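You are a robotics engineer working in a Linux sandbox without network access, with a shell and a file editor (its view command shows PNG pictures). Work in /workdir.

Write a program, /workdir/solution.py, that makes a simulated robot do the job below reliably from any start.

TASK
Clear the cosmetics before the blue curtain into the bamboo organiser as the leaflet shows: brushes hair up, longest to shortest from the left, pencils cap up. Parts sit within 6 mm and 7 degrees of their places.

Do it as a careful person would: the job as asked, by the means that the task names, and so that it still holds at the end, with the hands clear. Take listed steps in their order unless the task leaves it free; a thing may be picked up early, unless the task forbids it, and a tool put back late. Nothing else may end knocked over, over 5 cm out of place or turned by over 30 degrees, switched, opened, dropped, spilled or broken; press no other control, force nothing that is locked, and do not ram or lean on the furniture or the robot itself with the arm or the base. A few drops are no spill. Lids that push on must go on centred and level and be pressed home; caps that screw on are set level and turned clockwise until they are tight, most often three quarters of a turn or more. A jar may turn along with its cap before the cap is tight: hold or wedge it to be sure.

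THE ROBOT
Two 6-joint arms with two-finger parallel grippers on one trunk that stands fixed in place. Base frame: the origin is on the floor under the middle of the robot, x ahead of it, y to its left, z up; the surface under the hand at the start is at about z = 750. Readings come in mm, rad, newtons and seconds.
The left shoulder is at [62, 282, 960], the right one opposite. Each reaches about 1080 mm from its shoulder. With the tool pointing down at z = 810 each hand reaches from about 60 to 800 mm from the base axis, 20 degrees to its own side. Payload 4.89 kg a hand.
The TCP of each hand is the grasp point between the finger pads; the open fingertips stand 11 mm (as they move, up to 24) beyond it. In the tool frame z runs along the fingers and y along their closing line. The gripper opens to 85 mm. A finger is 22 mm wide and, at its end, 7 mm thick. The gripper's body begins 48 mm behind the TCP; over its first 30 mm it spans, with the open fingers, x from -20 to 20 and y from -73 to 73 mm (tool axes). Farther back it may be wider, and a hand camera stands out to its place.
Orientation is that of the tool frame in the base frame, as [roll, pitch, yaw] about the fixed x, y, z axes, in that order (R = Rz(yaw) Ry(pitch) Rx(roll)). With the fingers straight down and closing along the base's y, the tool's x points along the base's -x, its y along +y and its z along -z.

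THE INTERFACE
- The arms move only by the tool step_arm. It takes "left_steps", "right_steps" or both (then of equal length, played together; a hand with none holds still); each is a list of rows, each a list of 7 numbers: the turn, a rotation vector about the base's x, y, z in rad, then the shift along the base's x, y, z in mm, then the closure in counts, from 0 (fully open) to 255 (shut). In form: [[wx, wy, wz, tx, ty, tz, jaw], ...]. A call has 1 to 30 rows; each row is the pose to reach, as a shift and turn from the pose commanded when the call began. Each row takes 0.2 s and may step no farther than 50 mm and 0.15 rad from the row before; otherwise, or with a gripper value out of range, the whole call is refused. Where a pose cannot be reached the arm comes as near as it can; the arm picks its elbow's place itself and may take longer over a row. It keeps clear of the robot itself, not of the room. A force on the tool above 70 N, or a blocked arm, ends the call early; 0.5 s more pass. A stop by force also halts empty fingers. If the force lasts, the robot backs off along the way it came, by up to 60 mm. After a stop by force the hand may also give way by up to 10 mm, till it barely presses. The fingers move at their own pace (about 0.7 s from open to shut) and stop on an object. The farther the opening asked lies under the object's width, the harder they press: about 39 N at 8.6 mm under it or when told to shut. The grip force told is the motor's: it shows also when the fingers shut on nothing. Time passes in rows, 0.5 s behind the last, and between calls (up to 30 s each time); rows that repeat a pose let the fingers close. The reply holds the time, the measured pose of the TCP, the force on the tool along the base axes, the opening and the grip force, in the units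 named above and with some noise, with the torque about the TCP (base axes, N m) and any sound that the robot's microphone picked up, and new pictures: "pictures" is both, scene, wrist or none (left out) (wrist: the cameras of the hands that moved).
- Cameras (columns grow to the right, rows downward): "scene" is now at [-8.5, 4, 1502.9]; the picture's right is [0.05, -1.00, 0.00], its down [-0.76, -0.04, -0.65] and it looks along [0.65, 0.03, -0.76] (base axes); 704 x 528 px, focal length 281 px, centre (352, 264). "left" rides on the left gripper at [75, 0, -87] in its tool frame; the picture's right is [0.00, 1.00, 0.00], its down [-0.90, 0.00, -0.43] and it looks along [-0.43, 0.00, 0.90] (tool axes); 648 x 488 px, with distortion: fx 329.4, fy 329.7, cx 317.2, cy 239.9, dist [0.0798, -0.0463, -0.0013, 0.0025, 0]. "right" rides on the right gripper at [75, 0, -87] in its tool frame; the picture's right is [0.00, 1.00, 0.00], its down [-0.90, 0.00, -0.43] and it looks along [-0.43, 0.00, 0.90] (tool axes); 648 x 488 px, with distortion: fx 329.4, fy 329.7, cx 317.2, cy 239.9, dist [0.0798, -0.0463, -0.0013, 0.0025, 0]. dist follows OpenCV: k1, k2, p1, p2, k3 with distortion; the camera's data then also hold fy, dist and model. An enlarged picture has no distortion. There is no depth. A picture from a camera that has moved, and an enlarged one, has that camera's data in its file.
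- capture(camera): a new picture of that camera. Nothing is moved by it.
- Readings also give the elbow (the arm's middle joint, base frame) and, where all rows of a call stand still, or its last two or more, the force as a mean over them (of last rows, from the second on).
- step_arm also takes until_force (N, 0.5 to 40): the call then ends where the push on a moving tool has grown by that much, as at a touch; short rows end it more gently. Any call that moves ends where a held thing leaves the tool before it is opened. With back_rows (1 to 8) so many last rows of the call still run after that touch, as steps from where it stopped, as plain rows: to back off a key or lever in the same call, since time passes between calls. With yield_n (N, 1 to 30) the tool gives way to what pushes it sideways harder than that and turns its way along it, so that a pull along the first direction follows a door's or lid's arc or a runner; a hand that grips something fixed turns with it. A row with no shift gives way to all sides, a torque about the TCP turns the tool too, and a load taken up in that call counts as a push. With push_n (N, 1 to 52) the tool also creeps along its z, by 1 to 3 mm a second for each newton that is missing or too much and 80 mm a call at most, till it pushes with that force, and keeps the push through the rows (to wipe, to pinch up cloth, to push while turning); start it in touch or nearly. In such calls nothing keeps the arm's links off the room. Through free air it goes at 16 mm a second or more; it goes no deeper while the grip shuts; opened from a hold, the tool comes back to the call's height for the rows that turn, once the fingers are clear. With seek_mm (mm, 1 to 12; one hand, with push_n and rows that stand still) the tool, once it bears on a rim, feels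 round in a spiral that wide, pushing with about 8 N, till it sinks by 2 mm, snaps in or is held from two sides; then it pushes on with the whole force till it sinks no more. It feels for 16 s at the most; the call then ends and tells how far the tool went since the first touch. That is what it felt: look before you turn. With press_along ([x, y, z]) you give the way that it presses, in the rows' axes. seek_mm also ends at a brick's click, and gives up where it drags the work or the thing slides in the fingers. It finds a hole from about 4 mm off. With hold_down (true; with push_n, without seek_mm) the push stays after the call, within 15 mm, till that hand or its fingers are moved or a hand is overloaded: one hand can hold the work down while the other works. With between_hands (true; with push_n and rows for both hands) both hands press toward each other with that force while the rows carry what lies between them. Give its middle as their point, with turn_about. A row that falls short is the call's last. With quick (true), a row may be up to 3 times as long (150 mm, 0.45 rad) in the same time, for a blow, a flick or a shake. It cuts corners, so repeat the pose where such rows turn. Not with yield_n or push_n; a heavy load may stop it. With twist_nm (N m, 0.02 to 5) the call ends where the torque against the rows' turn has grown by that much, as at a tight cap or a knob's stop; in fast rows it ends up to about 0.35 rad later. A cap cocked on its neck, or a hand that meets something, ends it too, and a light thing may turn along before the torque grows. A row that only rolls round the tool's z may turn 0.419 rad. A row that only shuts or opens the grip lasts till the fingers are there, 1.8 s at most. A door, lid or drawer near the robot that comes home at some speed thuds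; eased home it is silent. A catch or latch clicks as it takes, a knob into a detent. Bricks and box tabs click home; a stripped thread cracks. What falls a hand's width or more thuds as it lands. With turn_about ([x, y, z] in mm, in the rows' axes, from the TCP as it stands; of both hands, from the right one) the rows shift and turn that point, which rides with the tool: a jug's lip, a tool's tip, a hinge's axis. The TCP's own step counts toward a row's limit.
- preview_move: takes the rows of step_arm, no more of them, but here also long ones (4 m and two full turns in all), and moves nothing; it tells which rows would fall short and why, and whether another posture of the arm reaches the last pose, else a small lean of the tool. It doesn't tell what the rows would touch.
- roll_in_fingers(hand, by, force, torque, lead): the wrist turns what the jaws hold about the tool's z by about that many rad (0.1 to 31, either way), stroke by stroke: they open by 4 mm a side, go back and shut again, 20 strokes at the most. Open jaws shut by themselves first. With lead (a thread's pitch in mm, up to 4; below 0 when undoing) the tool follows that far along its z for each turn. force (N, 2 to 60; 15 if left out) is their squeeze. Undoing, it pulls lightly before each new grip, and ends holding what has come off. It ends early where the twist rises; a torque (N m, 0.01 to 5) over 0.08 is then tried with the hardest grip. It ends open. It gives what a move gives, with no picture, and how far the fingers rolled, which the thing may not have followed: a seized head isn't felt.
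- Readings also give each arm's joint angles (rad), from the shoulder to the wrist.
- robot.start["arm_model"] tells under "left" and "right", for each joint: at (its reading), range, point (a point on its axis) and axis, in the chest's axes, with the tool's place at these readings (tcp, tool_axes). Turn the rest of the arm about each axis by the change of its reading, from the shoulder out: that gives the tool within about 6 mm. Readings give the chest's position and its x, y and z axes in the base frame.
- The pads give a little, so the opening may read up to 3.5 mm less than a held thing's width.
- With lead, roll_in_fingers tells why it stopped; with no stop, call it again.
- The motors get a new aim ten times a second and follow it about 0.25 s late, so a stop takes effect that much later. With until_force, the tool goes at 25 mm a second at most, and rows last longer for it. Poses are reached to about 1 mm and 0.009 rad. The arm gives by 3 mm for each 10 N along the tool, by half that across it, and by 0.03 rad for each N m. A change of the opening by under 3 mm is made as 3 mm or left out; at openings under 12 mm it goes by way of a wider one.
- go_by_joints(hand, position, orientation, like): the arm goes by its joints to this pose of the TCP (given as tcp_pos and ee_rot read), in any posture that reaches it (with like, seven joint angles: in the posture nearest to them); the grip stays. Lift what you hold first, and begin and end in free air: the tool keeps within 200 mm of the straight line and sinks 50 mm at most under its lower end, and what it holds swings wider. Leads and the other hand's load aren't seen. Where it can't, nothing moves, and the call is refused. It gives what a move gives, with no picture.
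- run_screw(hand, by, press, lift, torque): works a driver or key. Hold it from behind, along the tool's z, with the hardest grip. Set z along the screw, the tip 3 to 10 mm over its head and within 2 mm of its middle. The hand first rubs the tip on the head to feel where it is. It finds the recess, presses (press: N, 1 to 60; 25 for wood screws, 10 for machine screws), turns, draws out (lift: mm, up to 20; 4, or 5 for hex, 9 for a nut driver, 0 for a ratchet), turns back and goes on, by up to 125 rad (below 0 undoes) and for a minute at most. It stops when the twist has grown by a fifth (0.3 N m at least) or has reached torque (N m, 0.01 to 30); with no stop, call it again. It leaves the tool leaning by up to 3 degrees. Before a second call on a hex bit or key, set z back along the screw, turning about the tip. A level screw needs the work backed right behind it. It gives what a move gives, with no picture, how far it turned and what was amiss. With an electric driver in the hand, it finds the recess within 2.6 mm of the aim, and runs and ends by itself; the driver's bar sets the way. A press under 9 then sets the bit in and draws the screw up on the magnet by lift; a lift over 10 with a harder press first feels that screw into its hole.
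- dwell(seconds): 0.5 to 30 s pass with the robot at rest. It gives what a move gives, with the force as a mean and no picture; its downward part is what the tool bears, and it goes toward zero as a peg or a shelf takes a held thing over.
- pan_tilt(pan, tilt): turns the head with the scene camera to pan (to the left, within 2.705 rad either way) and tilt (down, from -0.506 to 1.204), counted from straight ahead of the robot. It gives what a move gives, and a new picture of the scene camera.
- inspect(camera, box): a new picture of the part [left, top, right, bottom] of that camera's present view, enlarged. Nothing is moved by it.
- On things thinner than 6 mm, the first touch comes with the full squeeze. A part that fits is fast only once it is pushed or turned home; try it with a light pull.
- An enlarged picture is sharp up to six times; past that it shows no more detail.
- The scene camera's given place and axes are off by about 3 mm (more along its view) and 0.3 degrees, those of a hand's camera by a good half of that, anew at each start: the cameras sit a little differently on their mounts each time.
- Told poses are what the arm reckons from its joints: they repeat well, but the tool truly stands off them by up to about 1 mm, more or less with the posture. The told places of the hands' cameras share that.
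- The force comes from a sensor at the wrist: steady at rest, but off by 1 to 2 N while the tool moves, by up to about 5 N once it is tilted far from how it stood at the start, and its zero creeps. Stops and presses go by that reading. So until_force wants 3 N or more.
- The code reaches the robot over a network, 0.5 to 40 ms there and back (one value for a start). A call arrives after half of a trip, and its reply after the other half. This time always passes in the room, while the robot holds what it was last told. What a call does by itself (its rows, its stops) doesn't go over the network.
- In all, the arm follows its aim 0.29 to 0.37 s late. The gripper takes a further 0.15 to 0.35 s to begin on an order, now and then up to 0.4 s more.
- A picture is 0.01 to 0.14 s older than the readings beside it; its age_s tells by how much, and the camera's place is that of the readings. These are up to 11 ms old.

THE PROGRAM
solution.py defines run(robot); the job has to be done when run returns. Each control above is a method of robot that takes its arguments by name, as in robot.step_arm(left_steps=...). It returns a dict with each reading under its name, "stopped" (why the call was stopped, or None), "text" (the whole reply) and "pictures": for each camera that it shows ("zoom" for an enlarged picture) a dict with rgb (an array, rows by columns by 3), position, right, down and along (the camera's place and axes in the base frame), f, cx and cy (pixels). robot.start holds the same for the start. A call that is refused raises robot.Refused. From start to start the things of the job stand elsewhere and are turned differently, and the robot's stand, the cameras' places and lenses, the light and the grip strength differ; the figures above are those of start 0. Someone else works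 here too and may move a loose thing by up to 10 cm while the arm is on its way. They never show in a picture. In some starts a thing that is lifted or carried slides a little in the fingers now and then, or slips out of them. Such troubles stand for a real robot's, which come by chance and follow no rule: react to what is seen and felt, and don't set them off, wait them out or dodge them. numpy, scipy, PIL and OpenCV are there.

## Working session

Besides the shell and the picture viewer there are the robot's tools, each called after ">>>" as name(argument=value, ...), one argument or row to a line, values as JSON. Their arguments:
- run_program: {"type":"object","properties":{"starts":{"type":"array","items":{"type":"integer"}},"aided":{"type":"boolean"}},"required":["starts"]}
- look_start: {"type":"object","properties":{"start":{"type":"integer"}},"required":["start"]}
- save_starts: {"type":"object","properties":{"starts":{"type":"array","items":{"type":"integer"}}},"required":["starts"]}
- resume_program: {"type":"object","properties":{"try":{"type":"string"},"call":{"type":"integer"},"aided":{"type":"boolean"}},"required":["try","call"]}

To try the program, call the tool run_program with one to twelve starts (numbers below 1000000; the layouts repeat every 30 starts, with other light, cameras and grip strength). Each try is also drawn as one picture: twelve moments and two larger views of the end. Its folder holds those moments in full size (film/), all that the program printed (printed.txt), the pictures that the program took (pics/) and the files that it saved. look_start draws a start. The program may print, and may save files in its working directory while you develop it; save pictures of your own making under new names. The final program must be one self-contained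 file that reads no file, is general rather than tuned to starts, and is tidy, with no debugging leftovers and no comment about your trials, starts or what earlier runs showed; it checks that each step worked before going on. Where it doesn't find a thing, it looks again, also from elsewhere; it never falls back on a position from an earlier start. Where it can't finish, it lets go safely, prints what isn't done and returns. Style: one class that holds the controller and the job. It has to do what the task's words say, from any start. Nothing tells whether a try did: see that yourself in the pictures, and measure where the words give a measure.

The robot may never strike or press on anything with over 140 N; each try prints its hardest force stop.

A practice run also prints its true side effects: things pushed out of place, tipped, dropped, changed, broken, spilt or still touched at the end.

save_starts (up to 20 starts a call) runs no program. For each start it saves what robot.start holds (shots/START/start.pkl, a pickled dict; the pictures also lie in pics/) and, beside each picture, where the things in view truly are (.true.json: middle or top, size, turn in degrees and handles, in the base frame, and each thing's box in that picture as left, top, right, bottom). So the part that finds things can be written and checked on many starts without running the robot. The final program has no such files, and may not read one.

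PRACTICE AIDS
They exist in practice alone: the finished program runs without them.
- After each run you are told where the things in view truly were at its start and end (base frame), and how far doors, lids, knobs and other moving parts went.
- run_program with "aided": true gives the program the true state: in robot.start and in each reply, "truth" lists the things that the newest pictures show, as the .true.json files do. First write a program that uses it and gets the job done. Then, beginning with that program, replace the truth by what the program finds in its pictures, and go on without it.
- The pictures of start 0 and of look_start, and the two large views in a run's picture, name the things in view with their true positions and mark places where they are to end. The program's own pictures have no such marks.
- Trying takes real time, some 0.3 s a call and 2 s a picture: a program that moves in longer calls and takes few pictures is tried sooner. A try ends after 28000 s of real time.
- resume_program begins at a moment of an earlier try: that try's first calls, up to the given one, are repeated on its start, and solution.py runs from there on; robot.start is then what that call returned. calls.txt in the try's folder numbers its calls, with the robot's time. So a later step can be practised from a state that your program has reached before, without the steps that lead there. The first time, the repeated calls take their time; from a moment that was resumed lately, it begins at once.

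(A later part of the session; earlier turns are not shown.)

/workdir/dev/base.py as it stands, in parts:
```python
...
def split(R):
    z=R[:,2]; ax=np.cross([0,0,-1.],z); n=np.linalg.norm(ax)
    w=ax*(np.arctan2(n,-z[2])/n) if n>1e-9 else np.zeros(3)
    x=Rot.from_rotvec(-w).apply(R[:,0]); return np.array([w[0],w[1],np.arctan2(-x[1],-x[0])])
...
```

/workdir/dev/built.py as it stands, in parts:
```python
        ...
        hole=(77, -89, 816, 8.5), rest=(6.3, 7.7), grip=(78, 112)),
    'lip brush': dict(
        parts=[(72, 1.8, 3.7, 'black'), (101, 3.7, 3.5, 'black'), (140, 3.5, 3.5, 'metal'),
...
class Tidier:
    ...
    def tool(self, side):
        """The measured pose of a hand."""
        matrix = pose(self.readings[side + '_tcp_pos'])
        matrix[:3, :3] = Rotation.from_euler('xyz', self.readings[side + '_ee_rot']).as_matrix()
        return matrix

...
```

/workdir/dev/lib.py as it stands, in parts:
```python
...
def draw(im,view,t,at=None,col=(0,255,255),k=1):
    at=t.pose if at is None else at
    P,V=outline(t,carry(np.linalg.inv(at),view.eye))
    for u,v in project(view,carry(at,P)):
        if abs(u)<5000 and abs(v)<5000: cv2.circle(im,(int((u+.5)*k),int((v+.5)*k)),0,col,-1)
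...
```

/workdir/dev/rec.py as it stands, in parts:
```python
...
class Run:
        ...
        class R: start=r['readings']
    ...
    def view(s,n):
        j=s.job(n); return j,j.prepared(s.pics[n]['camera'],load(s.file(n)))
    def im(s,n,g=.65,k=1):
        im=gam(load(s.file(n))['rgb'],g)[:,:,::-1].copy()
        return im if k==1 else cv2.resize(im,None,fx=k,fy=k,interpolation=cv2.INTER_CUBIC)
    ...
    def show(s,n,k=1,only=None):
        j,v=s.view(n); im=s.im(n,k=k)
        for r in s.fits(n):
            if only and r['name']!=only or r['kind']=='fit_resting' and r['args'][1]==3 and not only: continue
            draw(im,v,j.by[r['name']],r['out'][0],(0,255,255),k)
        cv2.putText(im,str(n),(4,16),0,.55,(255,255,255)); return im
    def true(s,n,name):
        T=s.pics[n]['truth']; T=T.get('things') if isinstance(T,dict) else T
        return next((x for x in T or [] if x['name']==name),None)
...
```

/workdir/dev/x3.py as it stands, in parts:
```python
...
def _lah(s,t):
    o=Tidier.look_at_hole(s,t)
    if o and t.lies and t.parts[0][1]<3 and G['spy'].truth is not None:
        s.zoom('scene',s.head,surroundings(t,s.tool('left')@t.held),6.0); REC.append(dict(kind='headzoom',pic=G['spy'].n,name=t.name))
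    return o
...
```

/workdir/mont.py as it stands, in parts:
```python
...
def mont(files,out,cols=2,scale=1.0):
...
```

```bash
cd /workdir/runs && ctx(){ echo "== $1 $2-$3"; awk -v a=$2 -v b=$3 '$1>=a && $1<=b' 018_start$1/log.txt | grep -v "stop stopped in row [0-9]* (left hand): the force" | cut -c1-190; }; ctx 9 68 100; ctx 9 965 990; grep -H "heard" 018_*/log.txt | cut -c1-100
```

```text
== 9 68-100
  68   90.6    fit_resting powder brush (1.5, False) d [0.  0.  0.1] score 0.69 share 1.00 true-est [ 0.1  0.9 -0.1] tilt 87 yaw 110.0
  68   90.6    fit_resting powder brush (7, False) d [0.  0.  0.1] score 0.69 share 1.00 true-est [ 0.1  0.9 -0.1] tilt 87 yaw 110.0
  71   97.1    feel (4.5, 4.0) False left to go [-0.1  0.5  0.6] F [0.3 0.1 0.2]
  72   99.5    feel (0.8,) True left to go [ 0.1 -0.6  3.1] F [-0.1  0.1  0.5]
  74  101.9 GRASP powder brush True w 12.9 85.1
  77  110.1    fit_held powder brush () d [0.  0.6 7.6] score 0.65 share 0.66 true-est [ 4.9 -0.5 -4.4] tilt 4 yaw 180.0
  77  110.1    organiser [0. 0. 0.] yaw 0.0 sup 0.30 [662.2 465.   -0.2]
  80  113.0    feel (1.0, 4.0) True left to go [-0.3 -0.2  7.8] F [4.2 0.1 1.4]
  82  113.9    fit_held powder brush () d [ 0.  -0.1 -0.3] score 0.64 share 0.66 true-est [ 4.6 -0.3 -4.1] tilt 4 yaw 180.0
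  82  113.9    organiser [0. 0. 0.] yaw 0.0 sup 0.30 [662.2 465.   -0.2]
  85  116.7    feel (1.0, 4.0) True left to go [-0.6 -0.2  7.5] F [3.7 0.3 1.3]
  87  117.6    fit_held powder brush () d [ 0.  -0.4 -0.1] score 0.64 share 0.65 true-est [ 4.7  0.2 -4.3] tilt 4 yaw -180.0
  87  117.6    organiser [0. 0. 0.] yaw 0.0 sup 0.30 [662.2 465.   -0.2]
  90  120.5    feel (1.0, 4.0) True left to go [-0.5  0.5  7.2] F [ 3.8 -0.2  1.3]
  92  121.4    fit_held powder brush () d [ 0.  -0.1  0.3] score 0.65 share 0.64 true-est [ 4.6  0.4 -4.8] tilt 4 yaw 180.0
  92  121.4    organiser [0. 0. 0.] yaw 0.0 sup 0.30 [662.2 465.   -0.2]
  95  124.5    feel (1.0, 4.0) True left to go [0.1 0.1 7.7] F [3.4 0.3 0.8]
  97  125.4    fit_held powder brush () d [-0.  -0.   0.4] score 0.64 share 0.66 true-est [ 5.  -0.  -5.3] tilt 4 yaw 180.0
  97  125.4    organiser [0. 0. 0.] yaw 0.0 sup 0.30 [662.2 465.   -0.2]
 100  129.4    feel (1.0, 4.0) False left to go [ 0.1 -0.5  0.3] F [ 2.8 -0.3  0.7]
== 9 965-990
 966 1592.8    fit_resting cleansing balm jar (8, False) d [0.7 1.8 0. ] score 0.52 share 1.00 true-est [-2.4 -1.8 -7.5] tilt 0 yaw 17.0
 967 1592.8    fit_resting cleansing balm jar (1.5, False) d [ 0.5  0.2 -0. ] score 0.40 share 1.00 true-est [-2.9 -2.  -7.5] tilt 0 yaw 17.0
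 967 1592.8    fit_resting cleansing balm jar (7, False) d [ 0.5  0.2 -0. ] score 0.40 share 1.00 true-est [-2.9 -2.  -7.5] tilt 0 yaw 17.0
 967 1592.8 GRASP cleansing balm jar False w 85.1 85.1
 969 1595.7    fit_resting cleansing balm jar (8, True) d [ 0.2 -0.5  0. ] score 0.74 share 1.00 true-est [-2.   0.5 -7.5] tilt 0 yaw 17.0
 970 1595.7    fit_resting cleansing balm jar (1.5, False) d [-0.3  0.2  0. ] score 0.53 share 1.00 true-est [-1.7  0.3 -7.5] tilt 0 yaw 17.0
 970 1595.7    fit_resting cleansing balm jar (7, False) d [-0.3  0.2  0. ] score 0.53 share 1.00 true-est [-1.7  0.3 -7.5] tilt 0 yaw 17.0
 970 1595.7 PLAN cleansing balm jar -> ('cleansing balm jar', 'left', 'room 8.0 gap 85', array([ 679.7, -293.3,  786. ,   -9.9,   14.2,   -0. ]), None) 0.0s
 972 1598.8    fit_resting cleansing balm jar (8, False) d [0.8 2.1 0. ] score 0.51 share 1.00 true-est [-2.6 -1.7 -7.5] tilt 0 yaw 17.0
 973 1598.8    fit_resting cleansing balm jar (1.5, False) d [ 0.3  0.2 -0. ] score 0.39 share 1.00 true-est [-2.9 -1.9 -7.5] tilt 0 yaw 17.0
 973 1598.8    fit_resting cleansing balm jar (7, False) d [ 0.4  0.2 -0. ] score 0.39 share 1.00 true-est [-3.  -1.9 -7.5] tilt 0 yaw 17.0
 973 1598.8 GRASP cleansing balm jar False w 85.1 85.1
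 973 1598.8 PLAN face powder jar -> ('face powder jar', 'left', 'room 8.0 gap 76', array([ 775.8, -116.3,  787. ,    0. ,   -0. ,    0. ]), None) 0.1s
 975 1603.0    fit_resting face powder jar (8, False) d [-0.5 -0.1  0. ] score 0.67 share 1.00 true-est [ 0.7  0.4 -4.2] tilt 0 yaw -100.0
 976 1603.0    fit_resting face powder jar (1.5, False) d [ 0.1 -0.2  0. ] score 0.54 share 1.00 true-est [ 0.6  0.6 -4.2] tilt 0 yaw -100.0
 976 1603.0    fit_resting face powder jar (7, False) d [ 0.1 -0.2  0. ] score 0.54 share 1.00 true-est [ 0.6  0.6 -4.2] tilt 0 yaw -100.0
 979 1609.6    feel (4.5, 4.0) False left to go [-0.1  0.4  0.5] F [-0.1  0.   0. ]
 980 1611.5 GRASP face powder jar True w 61.2 85.1
 981 1616.6    stop stopped in row 22 (left hand): the held thing left the tool; the comma [] [ 1.3  4.3 12.3] 3.0
 981 1616.6 INSERT face powder jar False w 3.0 85.1
 982 1617.8    stop stopped in row 3 (left hand): the held thing left the tool; the comman [] [ 0.3  0.1 -0.2] 0.0
 982 1617.8 LOSE face powder jar
 982 1617.8 LAY_DOWN face powder jar None w 0.0 85.1
 988 1621.3 search 1 found [] missing ['face powder jar']
 990 1627.8    fit_resting cleansing balm jar (8, True) d [0.5 0.  0. ] score 0.73 share 1.00 true-est [-2.2  0.3 -7.5] tilt 0 yaw 17.0
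018_start3/log.txt: 394  662.0    stop None ['heard: pop'] [-0.5  0.2 -0.2] 8.4
018_start3/log.txt: 399  669.6    stop None ['heard: snap'] [-0.8  0.2 -0.5] 18.4
```

```bash
cd /workdir/runs && ctx(){ echo "== $1 $2-$3"; awk -v a=$2 -v b=$3 '$1>=a && $1<=b' 018_start$1/log.txt | grep -v "stop stopped in row [0-9]* (left hand): the force" | cut -c1-190; }; ctx 1 106 175; ctx 19 392 406
```

```text
== 1 106-175
 108  161.0    fit_resting eyeliner brush (8, False) d [-0.  -0.7 -1.5] score 0.61 share 0.97 true-est [-0.6  0.3  0.4] tilt 89 yaw -37.0
 109  161.0    fit_resting eyeliner brush (1.5, False) d [ 0.  -0.1  0.6] score 0.61 share 0.99 true-est [-0.2 -0.2  0.4] tilt 89 yaw -37.0
 109  161.0    fit_resting eyeliner brush (7, False) d [ 0.  -0.1  0.6] score 0.61 share 0.99 true-est [-0.2 -0.2  0.4] tilt 89 yaw -37.0
 112  167.0    feel (4.5, 4.0) False left to go [-0.2 -0.5 -0.1] F [1.1 0.9 3.5]
 113  169.0    feel (0.8,) True left to go [-0.1  0.   3.2] F [1.  0.7 3.1]
 115  171.2 GRASP eyeliner brush True w 5.5 85.2
 118  178.5    fit_held eyeliner brush () d [-0.   0.3  8.9] score 0.77 share 0.71 true-est [ 0.6  1.  -8.4] tilt 0 yaw -140.0
 118  178.5    organiser [ 0.4 -0.1  0.1] yaw -1.4 sup 0.71 [662.1 314.8  -1. ]
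 121  182.2    feel (1.0, 4.0) False left to go [-0.   0.3  0.1] F [ 4.2  1.2 -4.9]
 122  185.8    feel (4.0, 7.0) True left to go [0.5 0.8 7.4] F [ 4.3  1.1 -4.7]
 124  187.4    fit_held eyeliner brush () d [0.  0.1 0. ] score 0.77 share 0.73 true-est [-0.2  0.6 -8.5] tilt 1 yaw -140.0
 124  187.4    organiser [0.3 0.1 0. ] yaw 0.4 sup 0.81 [662.4 314.9  -0.9]
 127  191.0    feel (1.0, 4.0) False left to go [-0.1 -0.1 -0.4] F [ 3.5  1.2 -4.9]
 128  194.5    feel (4.0, 7.0) True left to go [-0.2  0.3  7.4] F [ 4.   1.  -4.8]
 130  196.1    fit_held eyeliner brush () d [ 0.  -0.1  2.9] score 0.77 share 0.71 true-est [ -0.4  -0.2 -11.6] tilt 1 yaw -140.0
 130  196.1    organiser [-0.1 -0.4 -0.3] yaw -0.2 sup 0.83 [662.4 314.5  -1.2]
 133  199.9    feel (1.0, 4.0) False left to go [-0.5 -0.2  0.4] F [ 4.2  1.1 -4.7]
 134  203.2    feel (4.0, 7.0) True left to go [-0.  -0.1 10.4] F [ 4.1  1.  -4.3]
 136  204.8    fit_held eyeliner brush () d [-0.   0.4  0.3] score 0.74 share 0.77 true-est [  0.5   0.7 -12.4] tilt 1 yaw -140.0
 136  204.8    organiser [-0.2  0.4  0.2] yaw -0.5 sup 0.81 [662.1 314.9  -1. ]
 139  208.4    feel (1.0, 4.0) False left to go [ 0.4  0.2 -0.5] F [ 3.5  1.3 -4.6]
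 140  211.8    feel (4.0, 7.0) True left to go [ 0.3 -0.  10.5] F [ 4.1  1.2 -3.9]
 142  213.4    fit_held eyeliner brush () d [ 0.  -0.6 -0.5] score 0.80 share 0.69 true-est [ -1.8  -0.9 -13. ] tilt 2 yaw -140.0
 142  213.4    organiser [0.5 0.1 0.2] yaw 0.4 sup 0.83 [662.6 315.1  -0.8]
 145  217.2    feel (1.0, 4.0) False left to go [-0.1  0.  -0.6] F [ 4.2  1.6 -4.9]
 146  220.6    feel (4.0, 7.0) True left to go [-0.1  0.6 11.3] F [ 4.8  1.6 -4.3]
 147  222.2 INSERT eyeliner brush False w 5.2 85.2
 150  231.4    feel (3.0, 4.0) False left to go [ 0.1 -0.1  0.7] F [1.2 0.9 3.8]
 151  233.5    feel (0.8,) True left to go [ 0.  -0.1  5.2] F [0.9 0.8 4.5]
 154  236.7 LAY_DOWN eyeliner brush None w 16.1 85.2
 154  236.7 PLAN eyeliner brush -> ('eyeliner brush', 'left', 'room 6.4 gap 16', array([657.5,  74. , 777.2, 137.4, -28.5,   0. ]), None) 0.1s
 156  240.0    fit_resting eyeliner brush (8, False) d [ -0.2  -1.3 -14.9] score 0.57 share 0.90 true-est [ 0.1 -0.3  5.4] tilt 94 yaw 137.0
 156  240.0    fit_resting eyeliner brush (8, False) d [-0.   0.  -0.1] score 0.57 share 0.90 true-est [ 0.  -0.2  5.4] tilt 94 yaw 137.0
 157  240.0    fit_resting eyeliner brush (1.5, False) d [ 0.  -0.   0.9] score 0.63 share 0.92 true-est [ 0.7 -0.8  5.4] tilt 94 yaw 137.0
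 157  240.0    fit_resting eyeliner brush (7, False) d [ 0. -0.  1.] score 0.63 share 0.92 true-est [ 0.8 -0.8  5.4] tilt 94 yaw 137.0
 157  240.0    fit_resting cleansing balm jar (3, False) d [-0.6 -4.6 -0. ] score 0.43 share 0.65 true-est [ 2.7  2.2 -7.5] tilt 0 yaw -168.0
 157  240.0 GRASP eyeliner brush False w 85.2 85.2
 157  240.0 PLAN eyeliner brush -> ('eyeliner brush', 'left', 'room 4.5 gap 16', array([660.7,  72.9, 775.1, 137.4, -47.3,  -0. ]), None) 0.1s
 159  243.9    fit_resting eyeliner brush (8, False) d [-0.  -0.  -1.9] score 0.58 share 0.92 true-est [-0.7  0.4  5.4] tilt 94 yaw 137.0
 160  243.9    fit_resting eyeliner brush (1.5, False) d [ 0.  -0.5  1.6] score 0.64 share 0.91 true-est [ 0.2 -1.   5.4] tilt 94 yaw 137.0
 160  243.9    fit_resting eyeliner brush (7, False) d [ 0.  -0.5  1.6] score 0.64 share 0.91 true-est [ 0.2 -1.   5.4] tilt 94 yaw 137.0
 163  249.9    feel (4.5, 4.0) False left to go [-0.4 -0.3  0.4] F [1.7 1.2 4.5]
 164  252.3    feel (0.8,) True left to go [-0.2  0.5  3.2] F [1.9 0.7 4.8]
 166  254.3 GRASP eyeliner brush True w 5.2 85.2
 169  261.5    fit_held eyeliner brush () d [  0.   0. -15.] score 0.69 share 0.83 true-est [-3.7 -2.1 13.9] tilt 4 yaw -139.0
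 169  261.5    organiser [-0.4 -0.5 -0.2] yaw -0.2 sup 0.81 [662.2 314.6  -1. ]
 172  265.3    feel (1.0, 4.0) False left to go [ 0.1 -0.6 -0.2] F [ 2.5  0.9 -3.2]
 173  266.9    feel (4.0, 7.0) True left to go [ 0.1 -0.3 43.9] F [ 2.8  1.1 -2.8]
 175  267.9    fit_held eyeliner brush () d [  0.    0.2 -18. ] score 0.67 share 0.98 true-est [-4.2 -3.2 31.8] tilt 5 yaw -140.0
 175  267.9    organiser [-0.2  0.   0.1] yaw -0.4 sup 0.75 [662.  314.6  -0.9]
== 19 392-406
 392  671.2 LAY_DOWN eyebrow pencil None w 19.6 25.5
 392  671.2 PLAN eyebrow pencil -> ('eyebrow pencil', 'left', 'room 8.0 gap 19', array([650. ,  44.3, 777.2, 179.1, -28.5,   0. ]), None) 0.0s
 395  680.0    fit_resting eyebrow pencil (8, False) d [-0.  -0.   1.3] score 0.70 share 1.00 true-est [ 3.  -0.3  0.3] tilt 90 yaw 87.0
 396  680.0    fit_resting eyebrow pencil (1.5, False) d [-0.   0.3 -0.5] score 0.65 share 1.00 true-est [ 2.6 -0.   0.3] tilt 90 yaw 87.0
 396  680.0    fit_resting eyebrow pencil (7, False) d [-0.   0.3 -0.5] score 0.65 share 1.00 true-est [ 2.6 -0.   0.3] tilt 90 yaw 87.0
 399  686.3    feel (4.5, 4.0) False left to go [ 0.3 -0.1 -0.2] F [-2.2 -0.1  1.7]
 400  688.6    feel (0.8,) True left to go [-0.  -0.   3.9] F [-0.8  0.   1.1]
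 402  690.8 GRASP eyebrow pencil True w 9.6 25.5
 403  695.1    stop stopped in row 19 (left hand): the held thing left the tool; the comma [] [-0.4  0.4  1.6] 0.0
 403  695.1 INSERT eyebrow pencil False w 0.0 25.5
 404  700.0 LOSE eyebrow pencil
 404  700.0 LAY_DOWN eyebrow pencil None w 0.0 25.5
```

```bash
cd /workdir && cat > dev/h2.py <<'EOF'
from rec import *
ims=[]
for a in sys.argv[1:]:
    s,n=a.split(':'); R=Run(('/workdir/runs/018_start'+s) if '_' not in s else '/workdir/runs/'+s); im=R.show(int(n)); ims.append(cv2.resize(im,(648,488)))
mont(ims,'/workdir/pics/a.png',min(3,len(ims)))
EOF
python3 dev/h2.py 1:157 1:118 1:169 9:77 5:87 1:175; cd runs; ctx(){ echo "== $1 $2-$3"; awk -v a=$2 -v b=$3 '$1>=a && $1<=b' 018_start$1/log.txt | grep -v "stop stopped in row [0-9]* (left hand): the force" | cut -c1-190; }; ctx 3 380 403; ctx 27 125 144 | grep -v organiser;
```

```text
== 3 380-403
 381  641.9    feel (3.0, 4.0) False left to go [0.3 0.1 0.6] F [-0.5  0.2 -0.4]
 382  644.2    feel (0.8,) True left to go [0.5 0.2 5.5] F [-0.7  0.3  0.4]
 385  647.6 LAY_DOWN lip liner None w 18.4 85.2
 385  647.6 PLAN lip balm -> ('lip liner', 'left', 'room 8.0 gap 18', array([624.9, 103.1, 774.9,  59.7,  -0. ,   0. ]), array([622. ,  98. , 754.2])) 0.8s
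 387  651.6    fit_resting lip liner (8, False) d [-0.  -0.6 -0.1] score 0.78 share 1.00 true-est [-2.5 -2.5 -0.2] tilt 90 yaw -31.0
 388  651.6    fit_resting lip liner (1.5, False) d [-0.  -0.1 -0.2] score 0.62 share 1.00 true-est [-2.5 -2.3 -0.2] tilt 90 yaw -31.0
 388  651.6    fit_resting lip liner (7, False) d [-0.  -0.1 -0.2] score 0.62 share 1.00 true-est [-2.5 -2.3 -0.2] tilt 90 yaw -31.0
 391  658.0    feel (4.5, 4.0) False left to go [ 0.1  0.  -0.2] F [-0.7  0.5  0. ]
 392  659.9    feel (0.8,) True left to go [ 0.1 -0.1  3.4] F [-0.3  0.5  0.2]
 394  662.0    stop None ['heard: pop'] [-0.5  0.2 -0.2] 8.4
 394  662.0 GRASP lip liner True w 8.4 85.2
 396  665.5    feel (3.0, 4.0) False left to go [0.2 0.  0. ] F [-0.7 -0.2  0. ]
 397  667.4    feel (0.8,) True left to go [0.2 0.  5.6] F [-0.6  0.1  0.2]
 399  669.6    stop None ['heard: snap'] [-0.8  0.2 -0.5] 18.4
 400  670.8 LAY_DOWN lip liner None w 18.4 85.2
 400  670.8 PLAN lip balm -> ('lip liner', 'left', 'room 8.0 gap 18', array([624.9, 103.1, 774.9,  59.7,  -0. ,   0. ]), array([622. ,  98. , 754.2])) 0.8s
 402  675.7    fit_resting lip liner (8, False) d [-0.  -0.4 -0.8] score 0.78 share 1.00 true-est [-1.9 -2.1 -0.2] tilt 90 yaw -31.0
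 403  675.7    fit_resting lip liner (1.5, False) d [-0.  -0.1 -1.3] score 0.61 share 1.00 true-est [-1.4 -1.  -0.2] tilt 90 yaw -31.0
 403  675.7    fit_resting lip liner (7, False) d [-0.  -0.1 -1.3] score 0.61 share 1.00 true-est [-1.4 -1.  -0.2] tilt 90 yaw -31.0
== 27 125-144
 125  173.1 INSERT eyeliner brush False w 5.1 85.1
 128  182.0    feel (3.0, 4.0) False left to go [ 0.2 -0.2  0. ] F [0.5 0.3 0.8]
 129  183.9    feel (0.8,) True left to go [ 0.1 -0.1  5.6] F [-0.2  0.1  0.6]
 132  187.2 LAY_DOWN eyeliner brush None w 16.0 85.1
 132  187.2 PLAN eyeliner brush -> ('eyeliner brush', 'left', 'room 8.0 gap 16', array([507.3, 174.1, 777.2, 137.4, -28.5,   0. ]), None) 0.1s
 134  190.4    fit_resting eyeliner brush (8, False) d [ -0.1  -1.4 -10.4] score 0.64 share 0.94 true-est [0.5 0.5 4.4] tilt 94 yaw 137.0
 134  190.4    fit_resting eyeliner brush (8, False) d [0. 0. 0.] score 0.64 share 0.94 true-est [0.5 0.5 4.4] tilt 94 yaw 137.0
 135  190.4    fit_resting eyeliner brush (1.5, False) d [ 0.  -0.1  1.5] score 0.67 share 0.96 true-est [ 1.6 -0.5  4.4] tilt 94 yaw 137.0
 135  190.4    fit_resting eyeliner brush (7, False) d [ 0.  -0.1  1.5] score 0.67 share 0.96 true-est [ 1.6 -0.5  4.4] tilt 94 yaw 137.0
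 138  196.6    feel (4.5, 4.0) False left to go [-0.  -0.  -0.2] F [0.1 0.3 0.5]
 139  198.6    feel (0.8,) True left to go [-0.2 -0.1  3.4] F [ 0.5 -0.3  1.2]
 141  200.7 GRASP eyeliner brush True w 5.1 85.1
 144  208.2    fit_held eyeliner brush () d [-0.  -0.7 -4.9] score 0.77 share 0.70 true-est [-3.7 -2.9  3. ] tilt 5 yaw -130.0
```

View /workdir/pics/a.png

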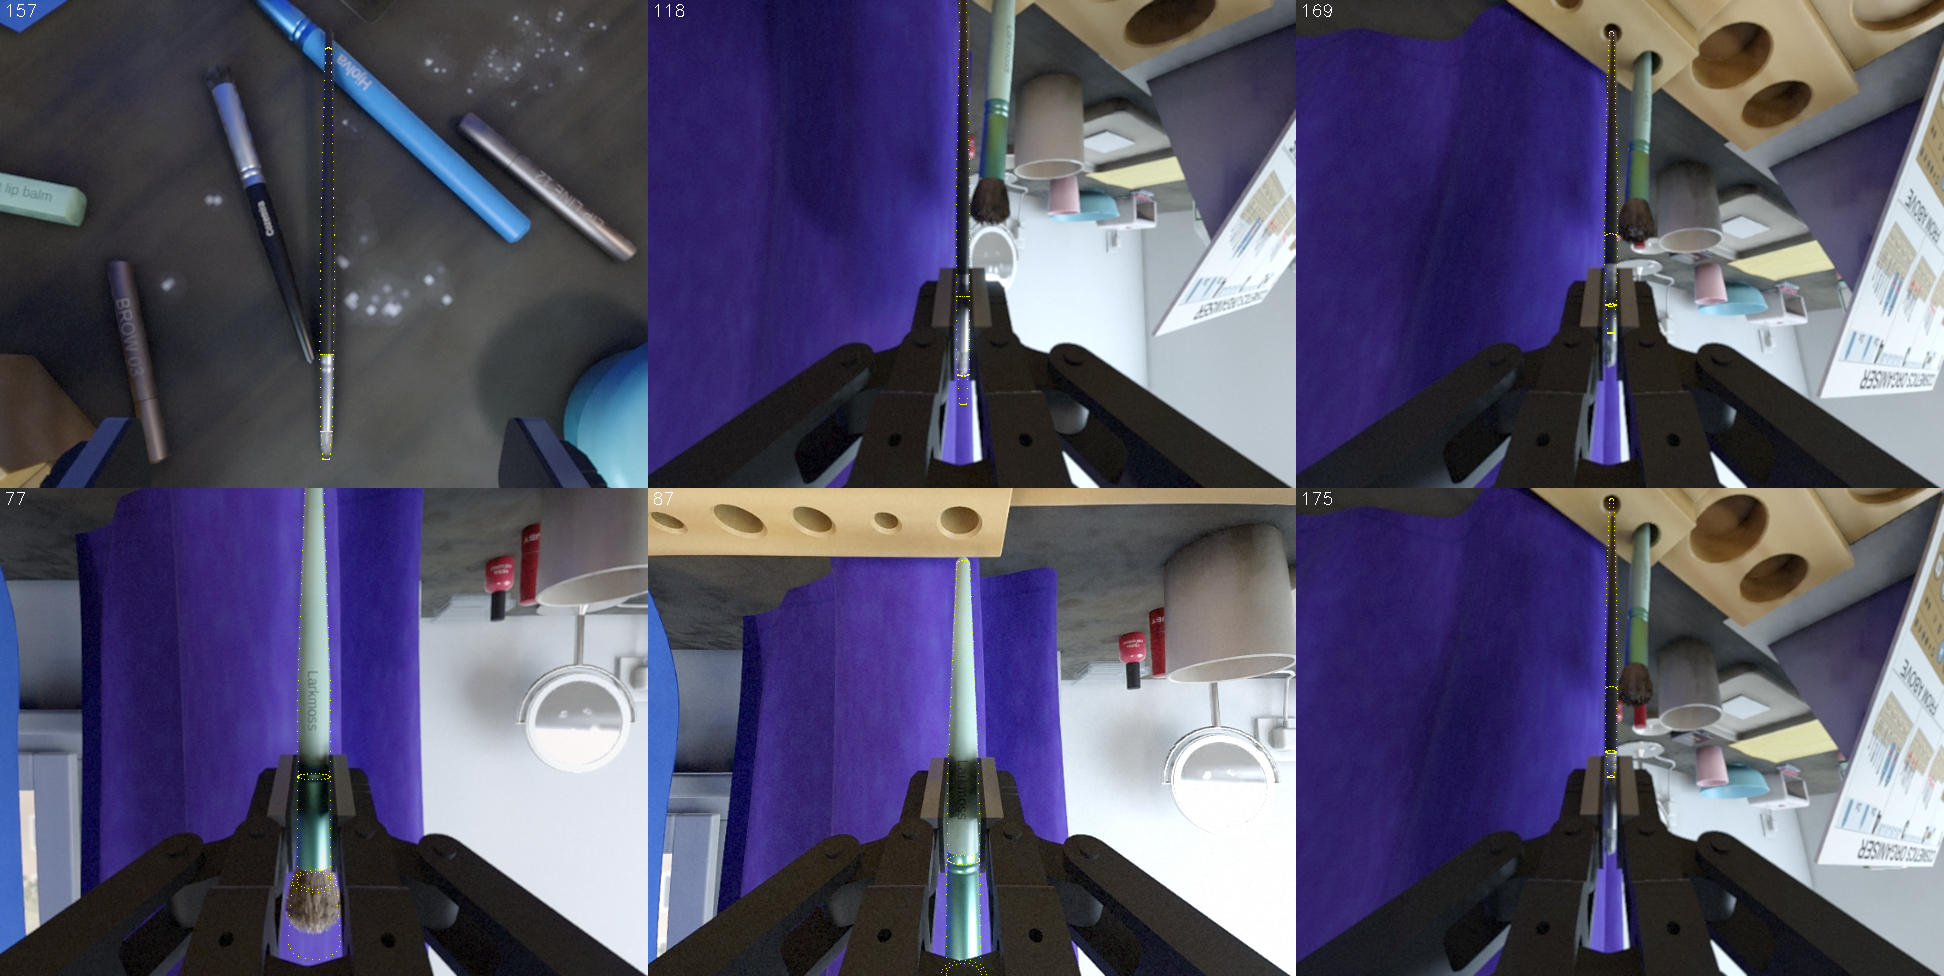

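```bash
cd /workdir && cat > dev/h3.py <<'EOF'
from rec import *
ims=[]
for s in (0,1,3,9,13,16,22,27):
    R=Run(f'/workdir/runs/018_start{s}')
    hz=[r for r in R.rec if r['kind']=='headzoom']
    for name in (['powder brush'] if s in (0,3,9,22) else ['eyeliner brush'] if s in(1,13) else ['lip brush']):
        r=[r for r in hz if r['name']==name][0]; n=r['pic']; j,v=R.view(n); t=j.by[name]; im=R.im(n,k=1); draw(im,v,t,j.tool('left')@t.held); cv2.putText(im,f'{s}:{n}',(4,16),0,.55,(255,255,255)); ims.append(cv2.resize(im,(600,450)))
mont(ims,'/workdir/pics/a.png',3)
EOF
python3 dev/h3.py
```

```text
(no output)
```

View /workdir/pics/a.png

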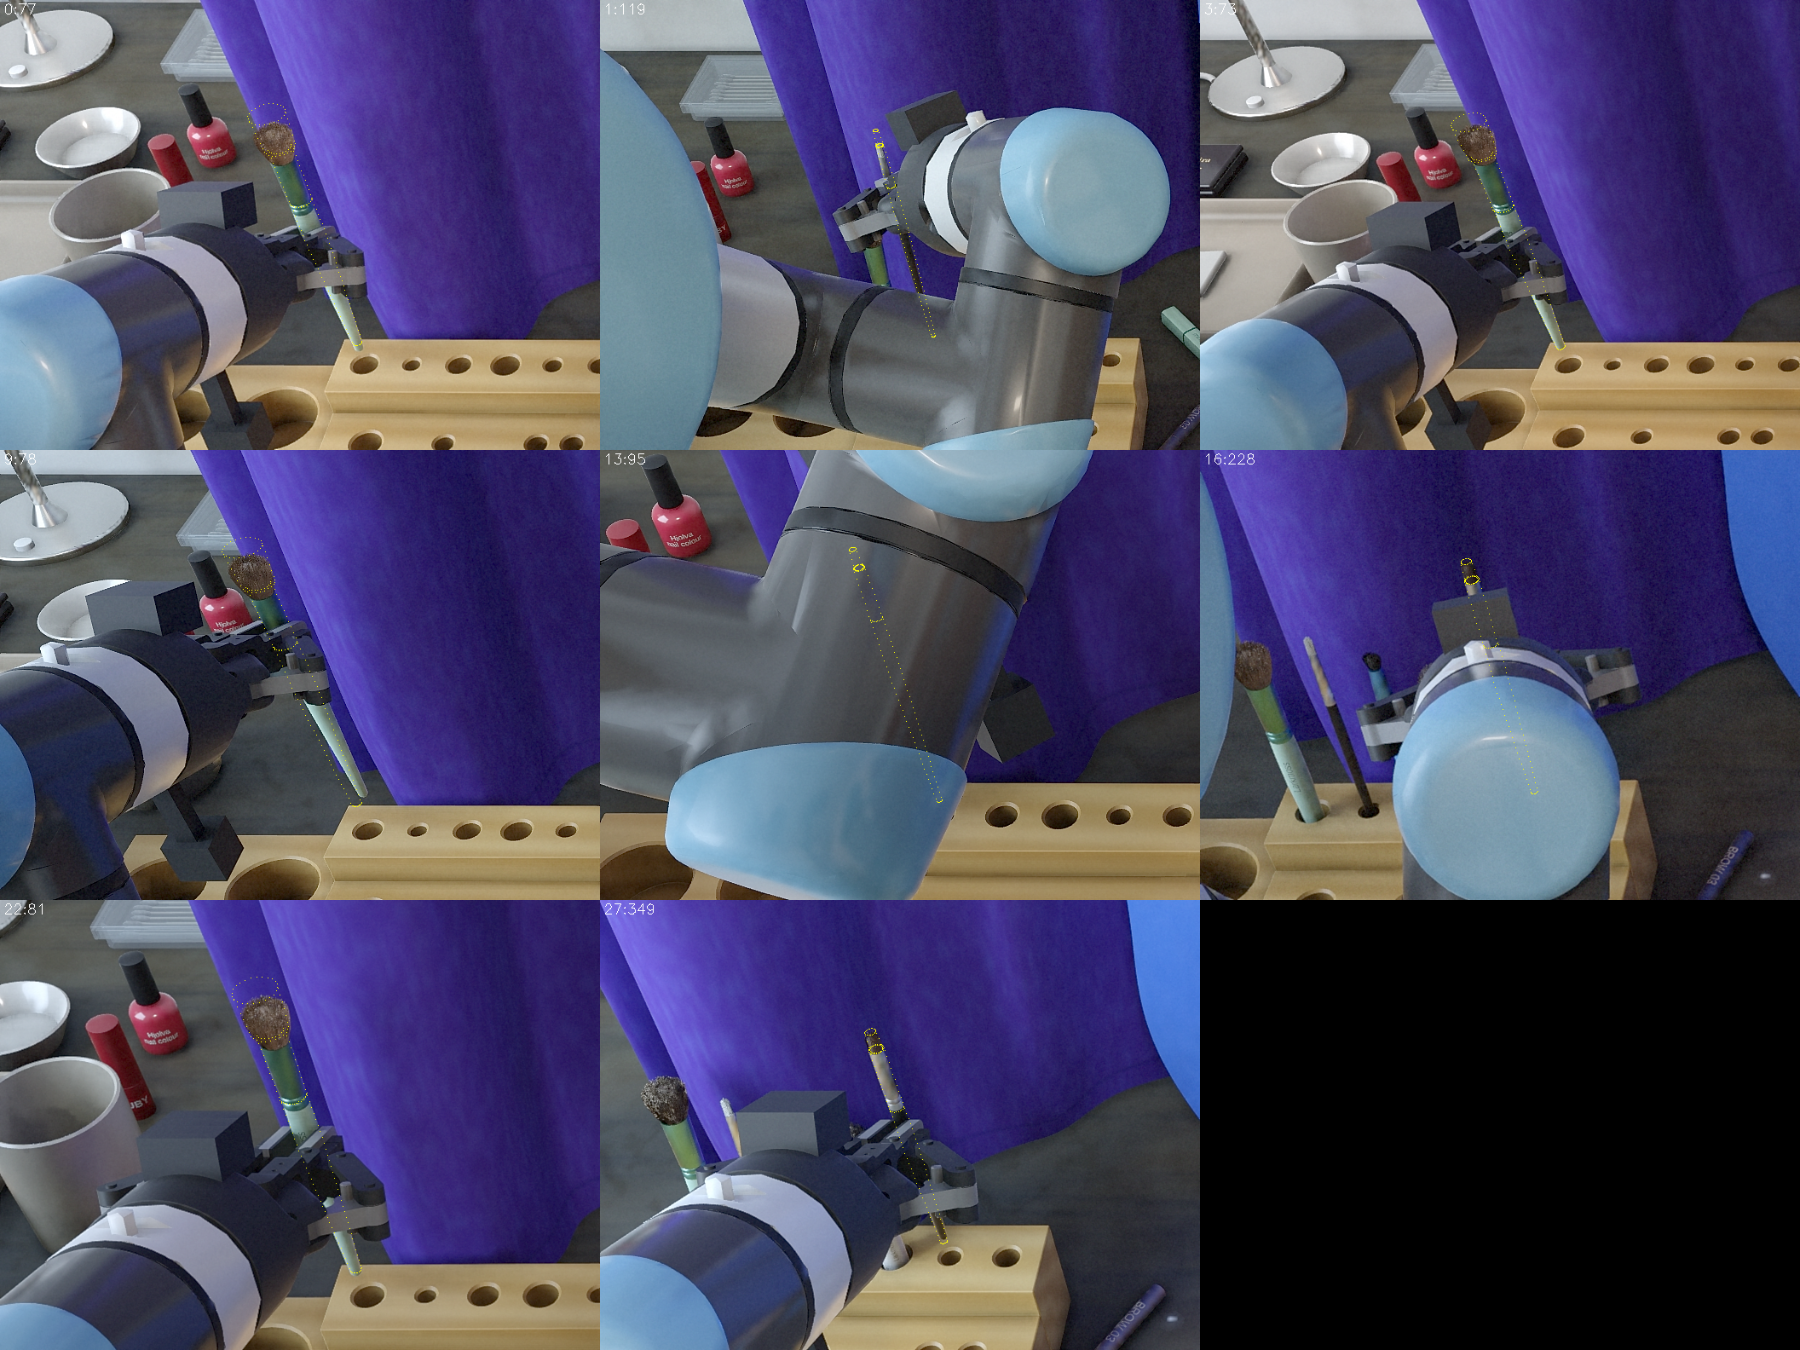

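```bash
cd /workdir && ls runs/018_start9 runs/018_start9/film; awk '$1>=978 && $1<=990' runs/018_start9/calls.txt | cut -c1-260; python3 - <<'EOF'
import sys; sys.path.append('/workdir/dev')
from rec import *
R=Run('/workdir/runs/018_start9')
for n in sorted(R.pics):
    if 960<n<1030 or n>max(R.pics)-2:
        print(n,R.pics[n]['camera'],[(k,R.true(n,k) and (R.true(n,k)['centre'],R.true(n,k)['tilt'],R.true(n,k)['yaw'])) for k in ('bamboo organiser','face powder jar')])
mont([R.im(n) for n in (975,984,985,986,987,988)],'/workdir/pics/a.png',3)
EOF
```

```text
runs/018_start9:
calls.txt
film
film.png
log.txt
pics
printed.txt
rec.pkl
solution.py

runs/018_start9/film:
00_0s.png
01_81s.png
02_214s.png
03_425s.png
04_808s.png
05_1086s.png
06_1488s.png
07_1675s.png
08_1740s.png
09_1789s.png
10_2078s.png
11_2337s.png
978 1605.7 s step_arm
979 1609.6 s step_arm
980 1611.5 s step_arm
981 1616.6 s step_arm
982 1617.8 s step_arm
983 1621.3 s step_arm
984 1621.3 s capture
985 1621.4 s inspect
986 1621.4 s inspect
987 1621.5 s inspect
988 1621.6 s inspect
989 1627.8 s step_arm
990 1627.9 s capture
961 scene [('bamboo organiser', ([662.0, 465.0, 783.0], 0, -90.0)), ('face powder jar', ([776.0, -116.0, 769.0], 0, -100.0))]
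963 left [('bamboo organiser', ([662.0, 465.0, 783.0], 0, -90.0)), ('face powder jar', ([776.0, -116.0, 769.0], 0, -100.0))]
964 left [('bamboo organiser', ([662.0, 465.0, 783.0], 0, -90.0)), ('face powder jar', ([776.0, -116.0, 769.0], 0, -100.0))]
966 left [('bamboo organiser', ([662.0, 465.0, 783.0], 0, -90.0)), ('face powder jar', ([776.0, -116.0, 769.0], 0, -100.0))]
967 left [('bamboo organiser', ([662.0, 465.0, 783.0], 0, -90.0)), ('face powder jar', ([776.0, -116.0, 769.0], 0, -100.0))]
969 left [('bamboo organiser', ([662.0, 465.0, 783.0], 0, -90.0)), ('face powder jar', ([776.0, -116.0, 769.0], 0, -100.0))]
970 left [('bamboo organiser', ([662.0, 465.0, 783.0], 0, -90.0)), ('face powder jar', ([776.0, -116.0, 769.0], 0, -100.0))]
972 left [('bamboo organiser', ([662.0, 465.0, 783.0], 0, -90.0)), ('face powder jar', ([776.0, -116.0, 769.0], 0, -100.0))]
973 left [('bamboo organiser', ([662.0, 465.0, 783.0], 0, -90.0)), ('face powder jar', ([776.0, -116.0, 769.0], 0, -100.0))]
975 left [('bamboo organiser', ([662.0, 465.0, 783.0], 0, -90.0)), ('face powder jar', ([776.0, -116.0, 769.0], 0, -100.0))]
976 left [('bamboo organiser', ([662.0, 465.0, 783.0], 0, -90.0)), ('face powder jar', ([776.0, -116.0, 769.0], 0, -100.0))]
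988 scene [('bamboo organiser', ([665.0, 501.0, 783.0], 0, -97.0)), ('face powder jar', ([582.0, 270.0, 769.0], 0, -131.0))]
990 left [('bamboo organiser', ([665.0, 501.0, 783.0], 0, -97.0)), ('face powder jar', ([582.0, 270.0, 769.0], 0, -131.0))]
991 left [('bamboo organiser', ([665.0, 501.0, 783.0], 0, -97.0)), ('face powder jar', ([582.0, 270.0, 769.0], 0, -131.0))]
993 left [('bamboo organiser', ([665.0, 501.0, 783.0], 0, -97.0)), ('face powder jar', ([582.0, 270.0, 769.0], 0, -131.0))]
995 left [('bamboo organiser', ([665.0, 501.0, 783.0], 0, -97.0)), ('face powder jar', ([582.0, 270.0, 769.0], 0, -131.0))]
997 left [('bamboo organiser', ([665.0, 501.0, 783.0], 0, -97.0)), ('face powder jar', ([582.0, 270.0, 769.0], 0, -131.0))]
1003 scene [('bamboo organiser', ([665.0, 501.0, 783.0], 0, -97.0)), ('face powder jar', ([582.0, 270.0, 769.0], 0, -131.0))]
1005 left [('bamboo organiser', ([665.0, 501.0, 783.0], 0, -97.0)), ('face powder jar', ([582.0, 270.0, 769.0], 0, -131.0))]
1007 left [('bamboo organiser', ([665.0, 501.0, 783.0], 0, -97.0)), ('face powder jar', ([582.0, 270.0, 769.0], 0, -131.0))]
1009 left [('bamboo organiser', ([665.0, 501.0, 783.0], 0, -97.0)), ('face powder jar', ([582.0, 270.0, 769.0], 0, -131.0))]
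1015 scene [('bamboo organiser', ([665.0, 501.0, 783.0], 0, -97.0)), ('face powder jar', ([582.0, 270.0, 769.0], 0, -131.0))]
1017 left [('bamboo organiser', ([665.0, 501.0, 783.0], 0, -97.0)), ('face powder jar', ([582.0, 270.0, 769.0], 0, -131.0))]
1019 left [('bamboo organiser', ([665.0, 501.0, 783.0], 0, -97.0)), ('face powder jar', ([582.0, 270.0, 769.0], 0, -131.0))]
1021 left [('bamboo organiser', ([665.0, 501.0, 783.0], 0, -97.0)), ('face powder jar', ([582.0, 270.0, 769.0], 0, -131.0))]
1027 scene [('bamboo organiser', ([665.0, 501.0, 783.0], 0, -97.0)), ('face powder jar', ([582.0, 270.0, 769.0], 0, -131.0))]
1029 left [('bamboo organiser', ([665.0, 501.0, 783.0], 0, -97.0)), ('face powder jar', ([582.0, 270.0, 769.0], 0, -131.0))]
1438 left [('bamboo organiser', ([665.0, 501.0, 783.0], 0, -97.0)), ('face powder jar', ([608.0, 450.0, 775.0], 0, -73.0))]
```

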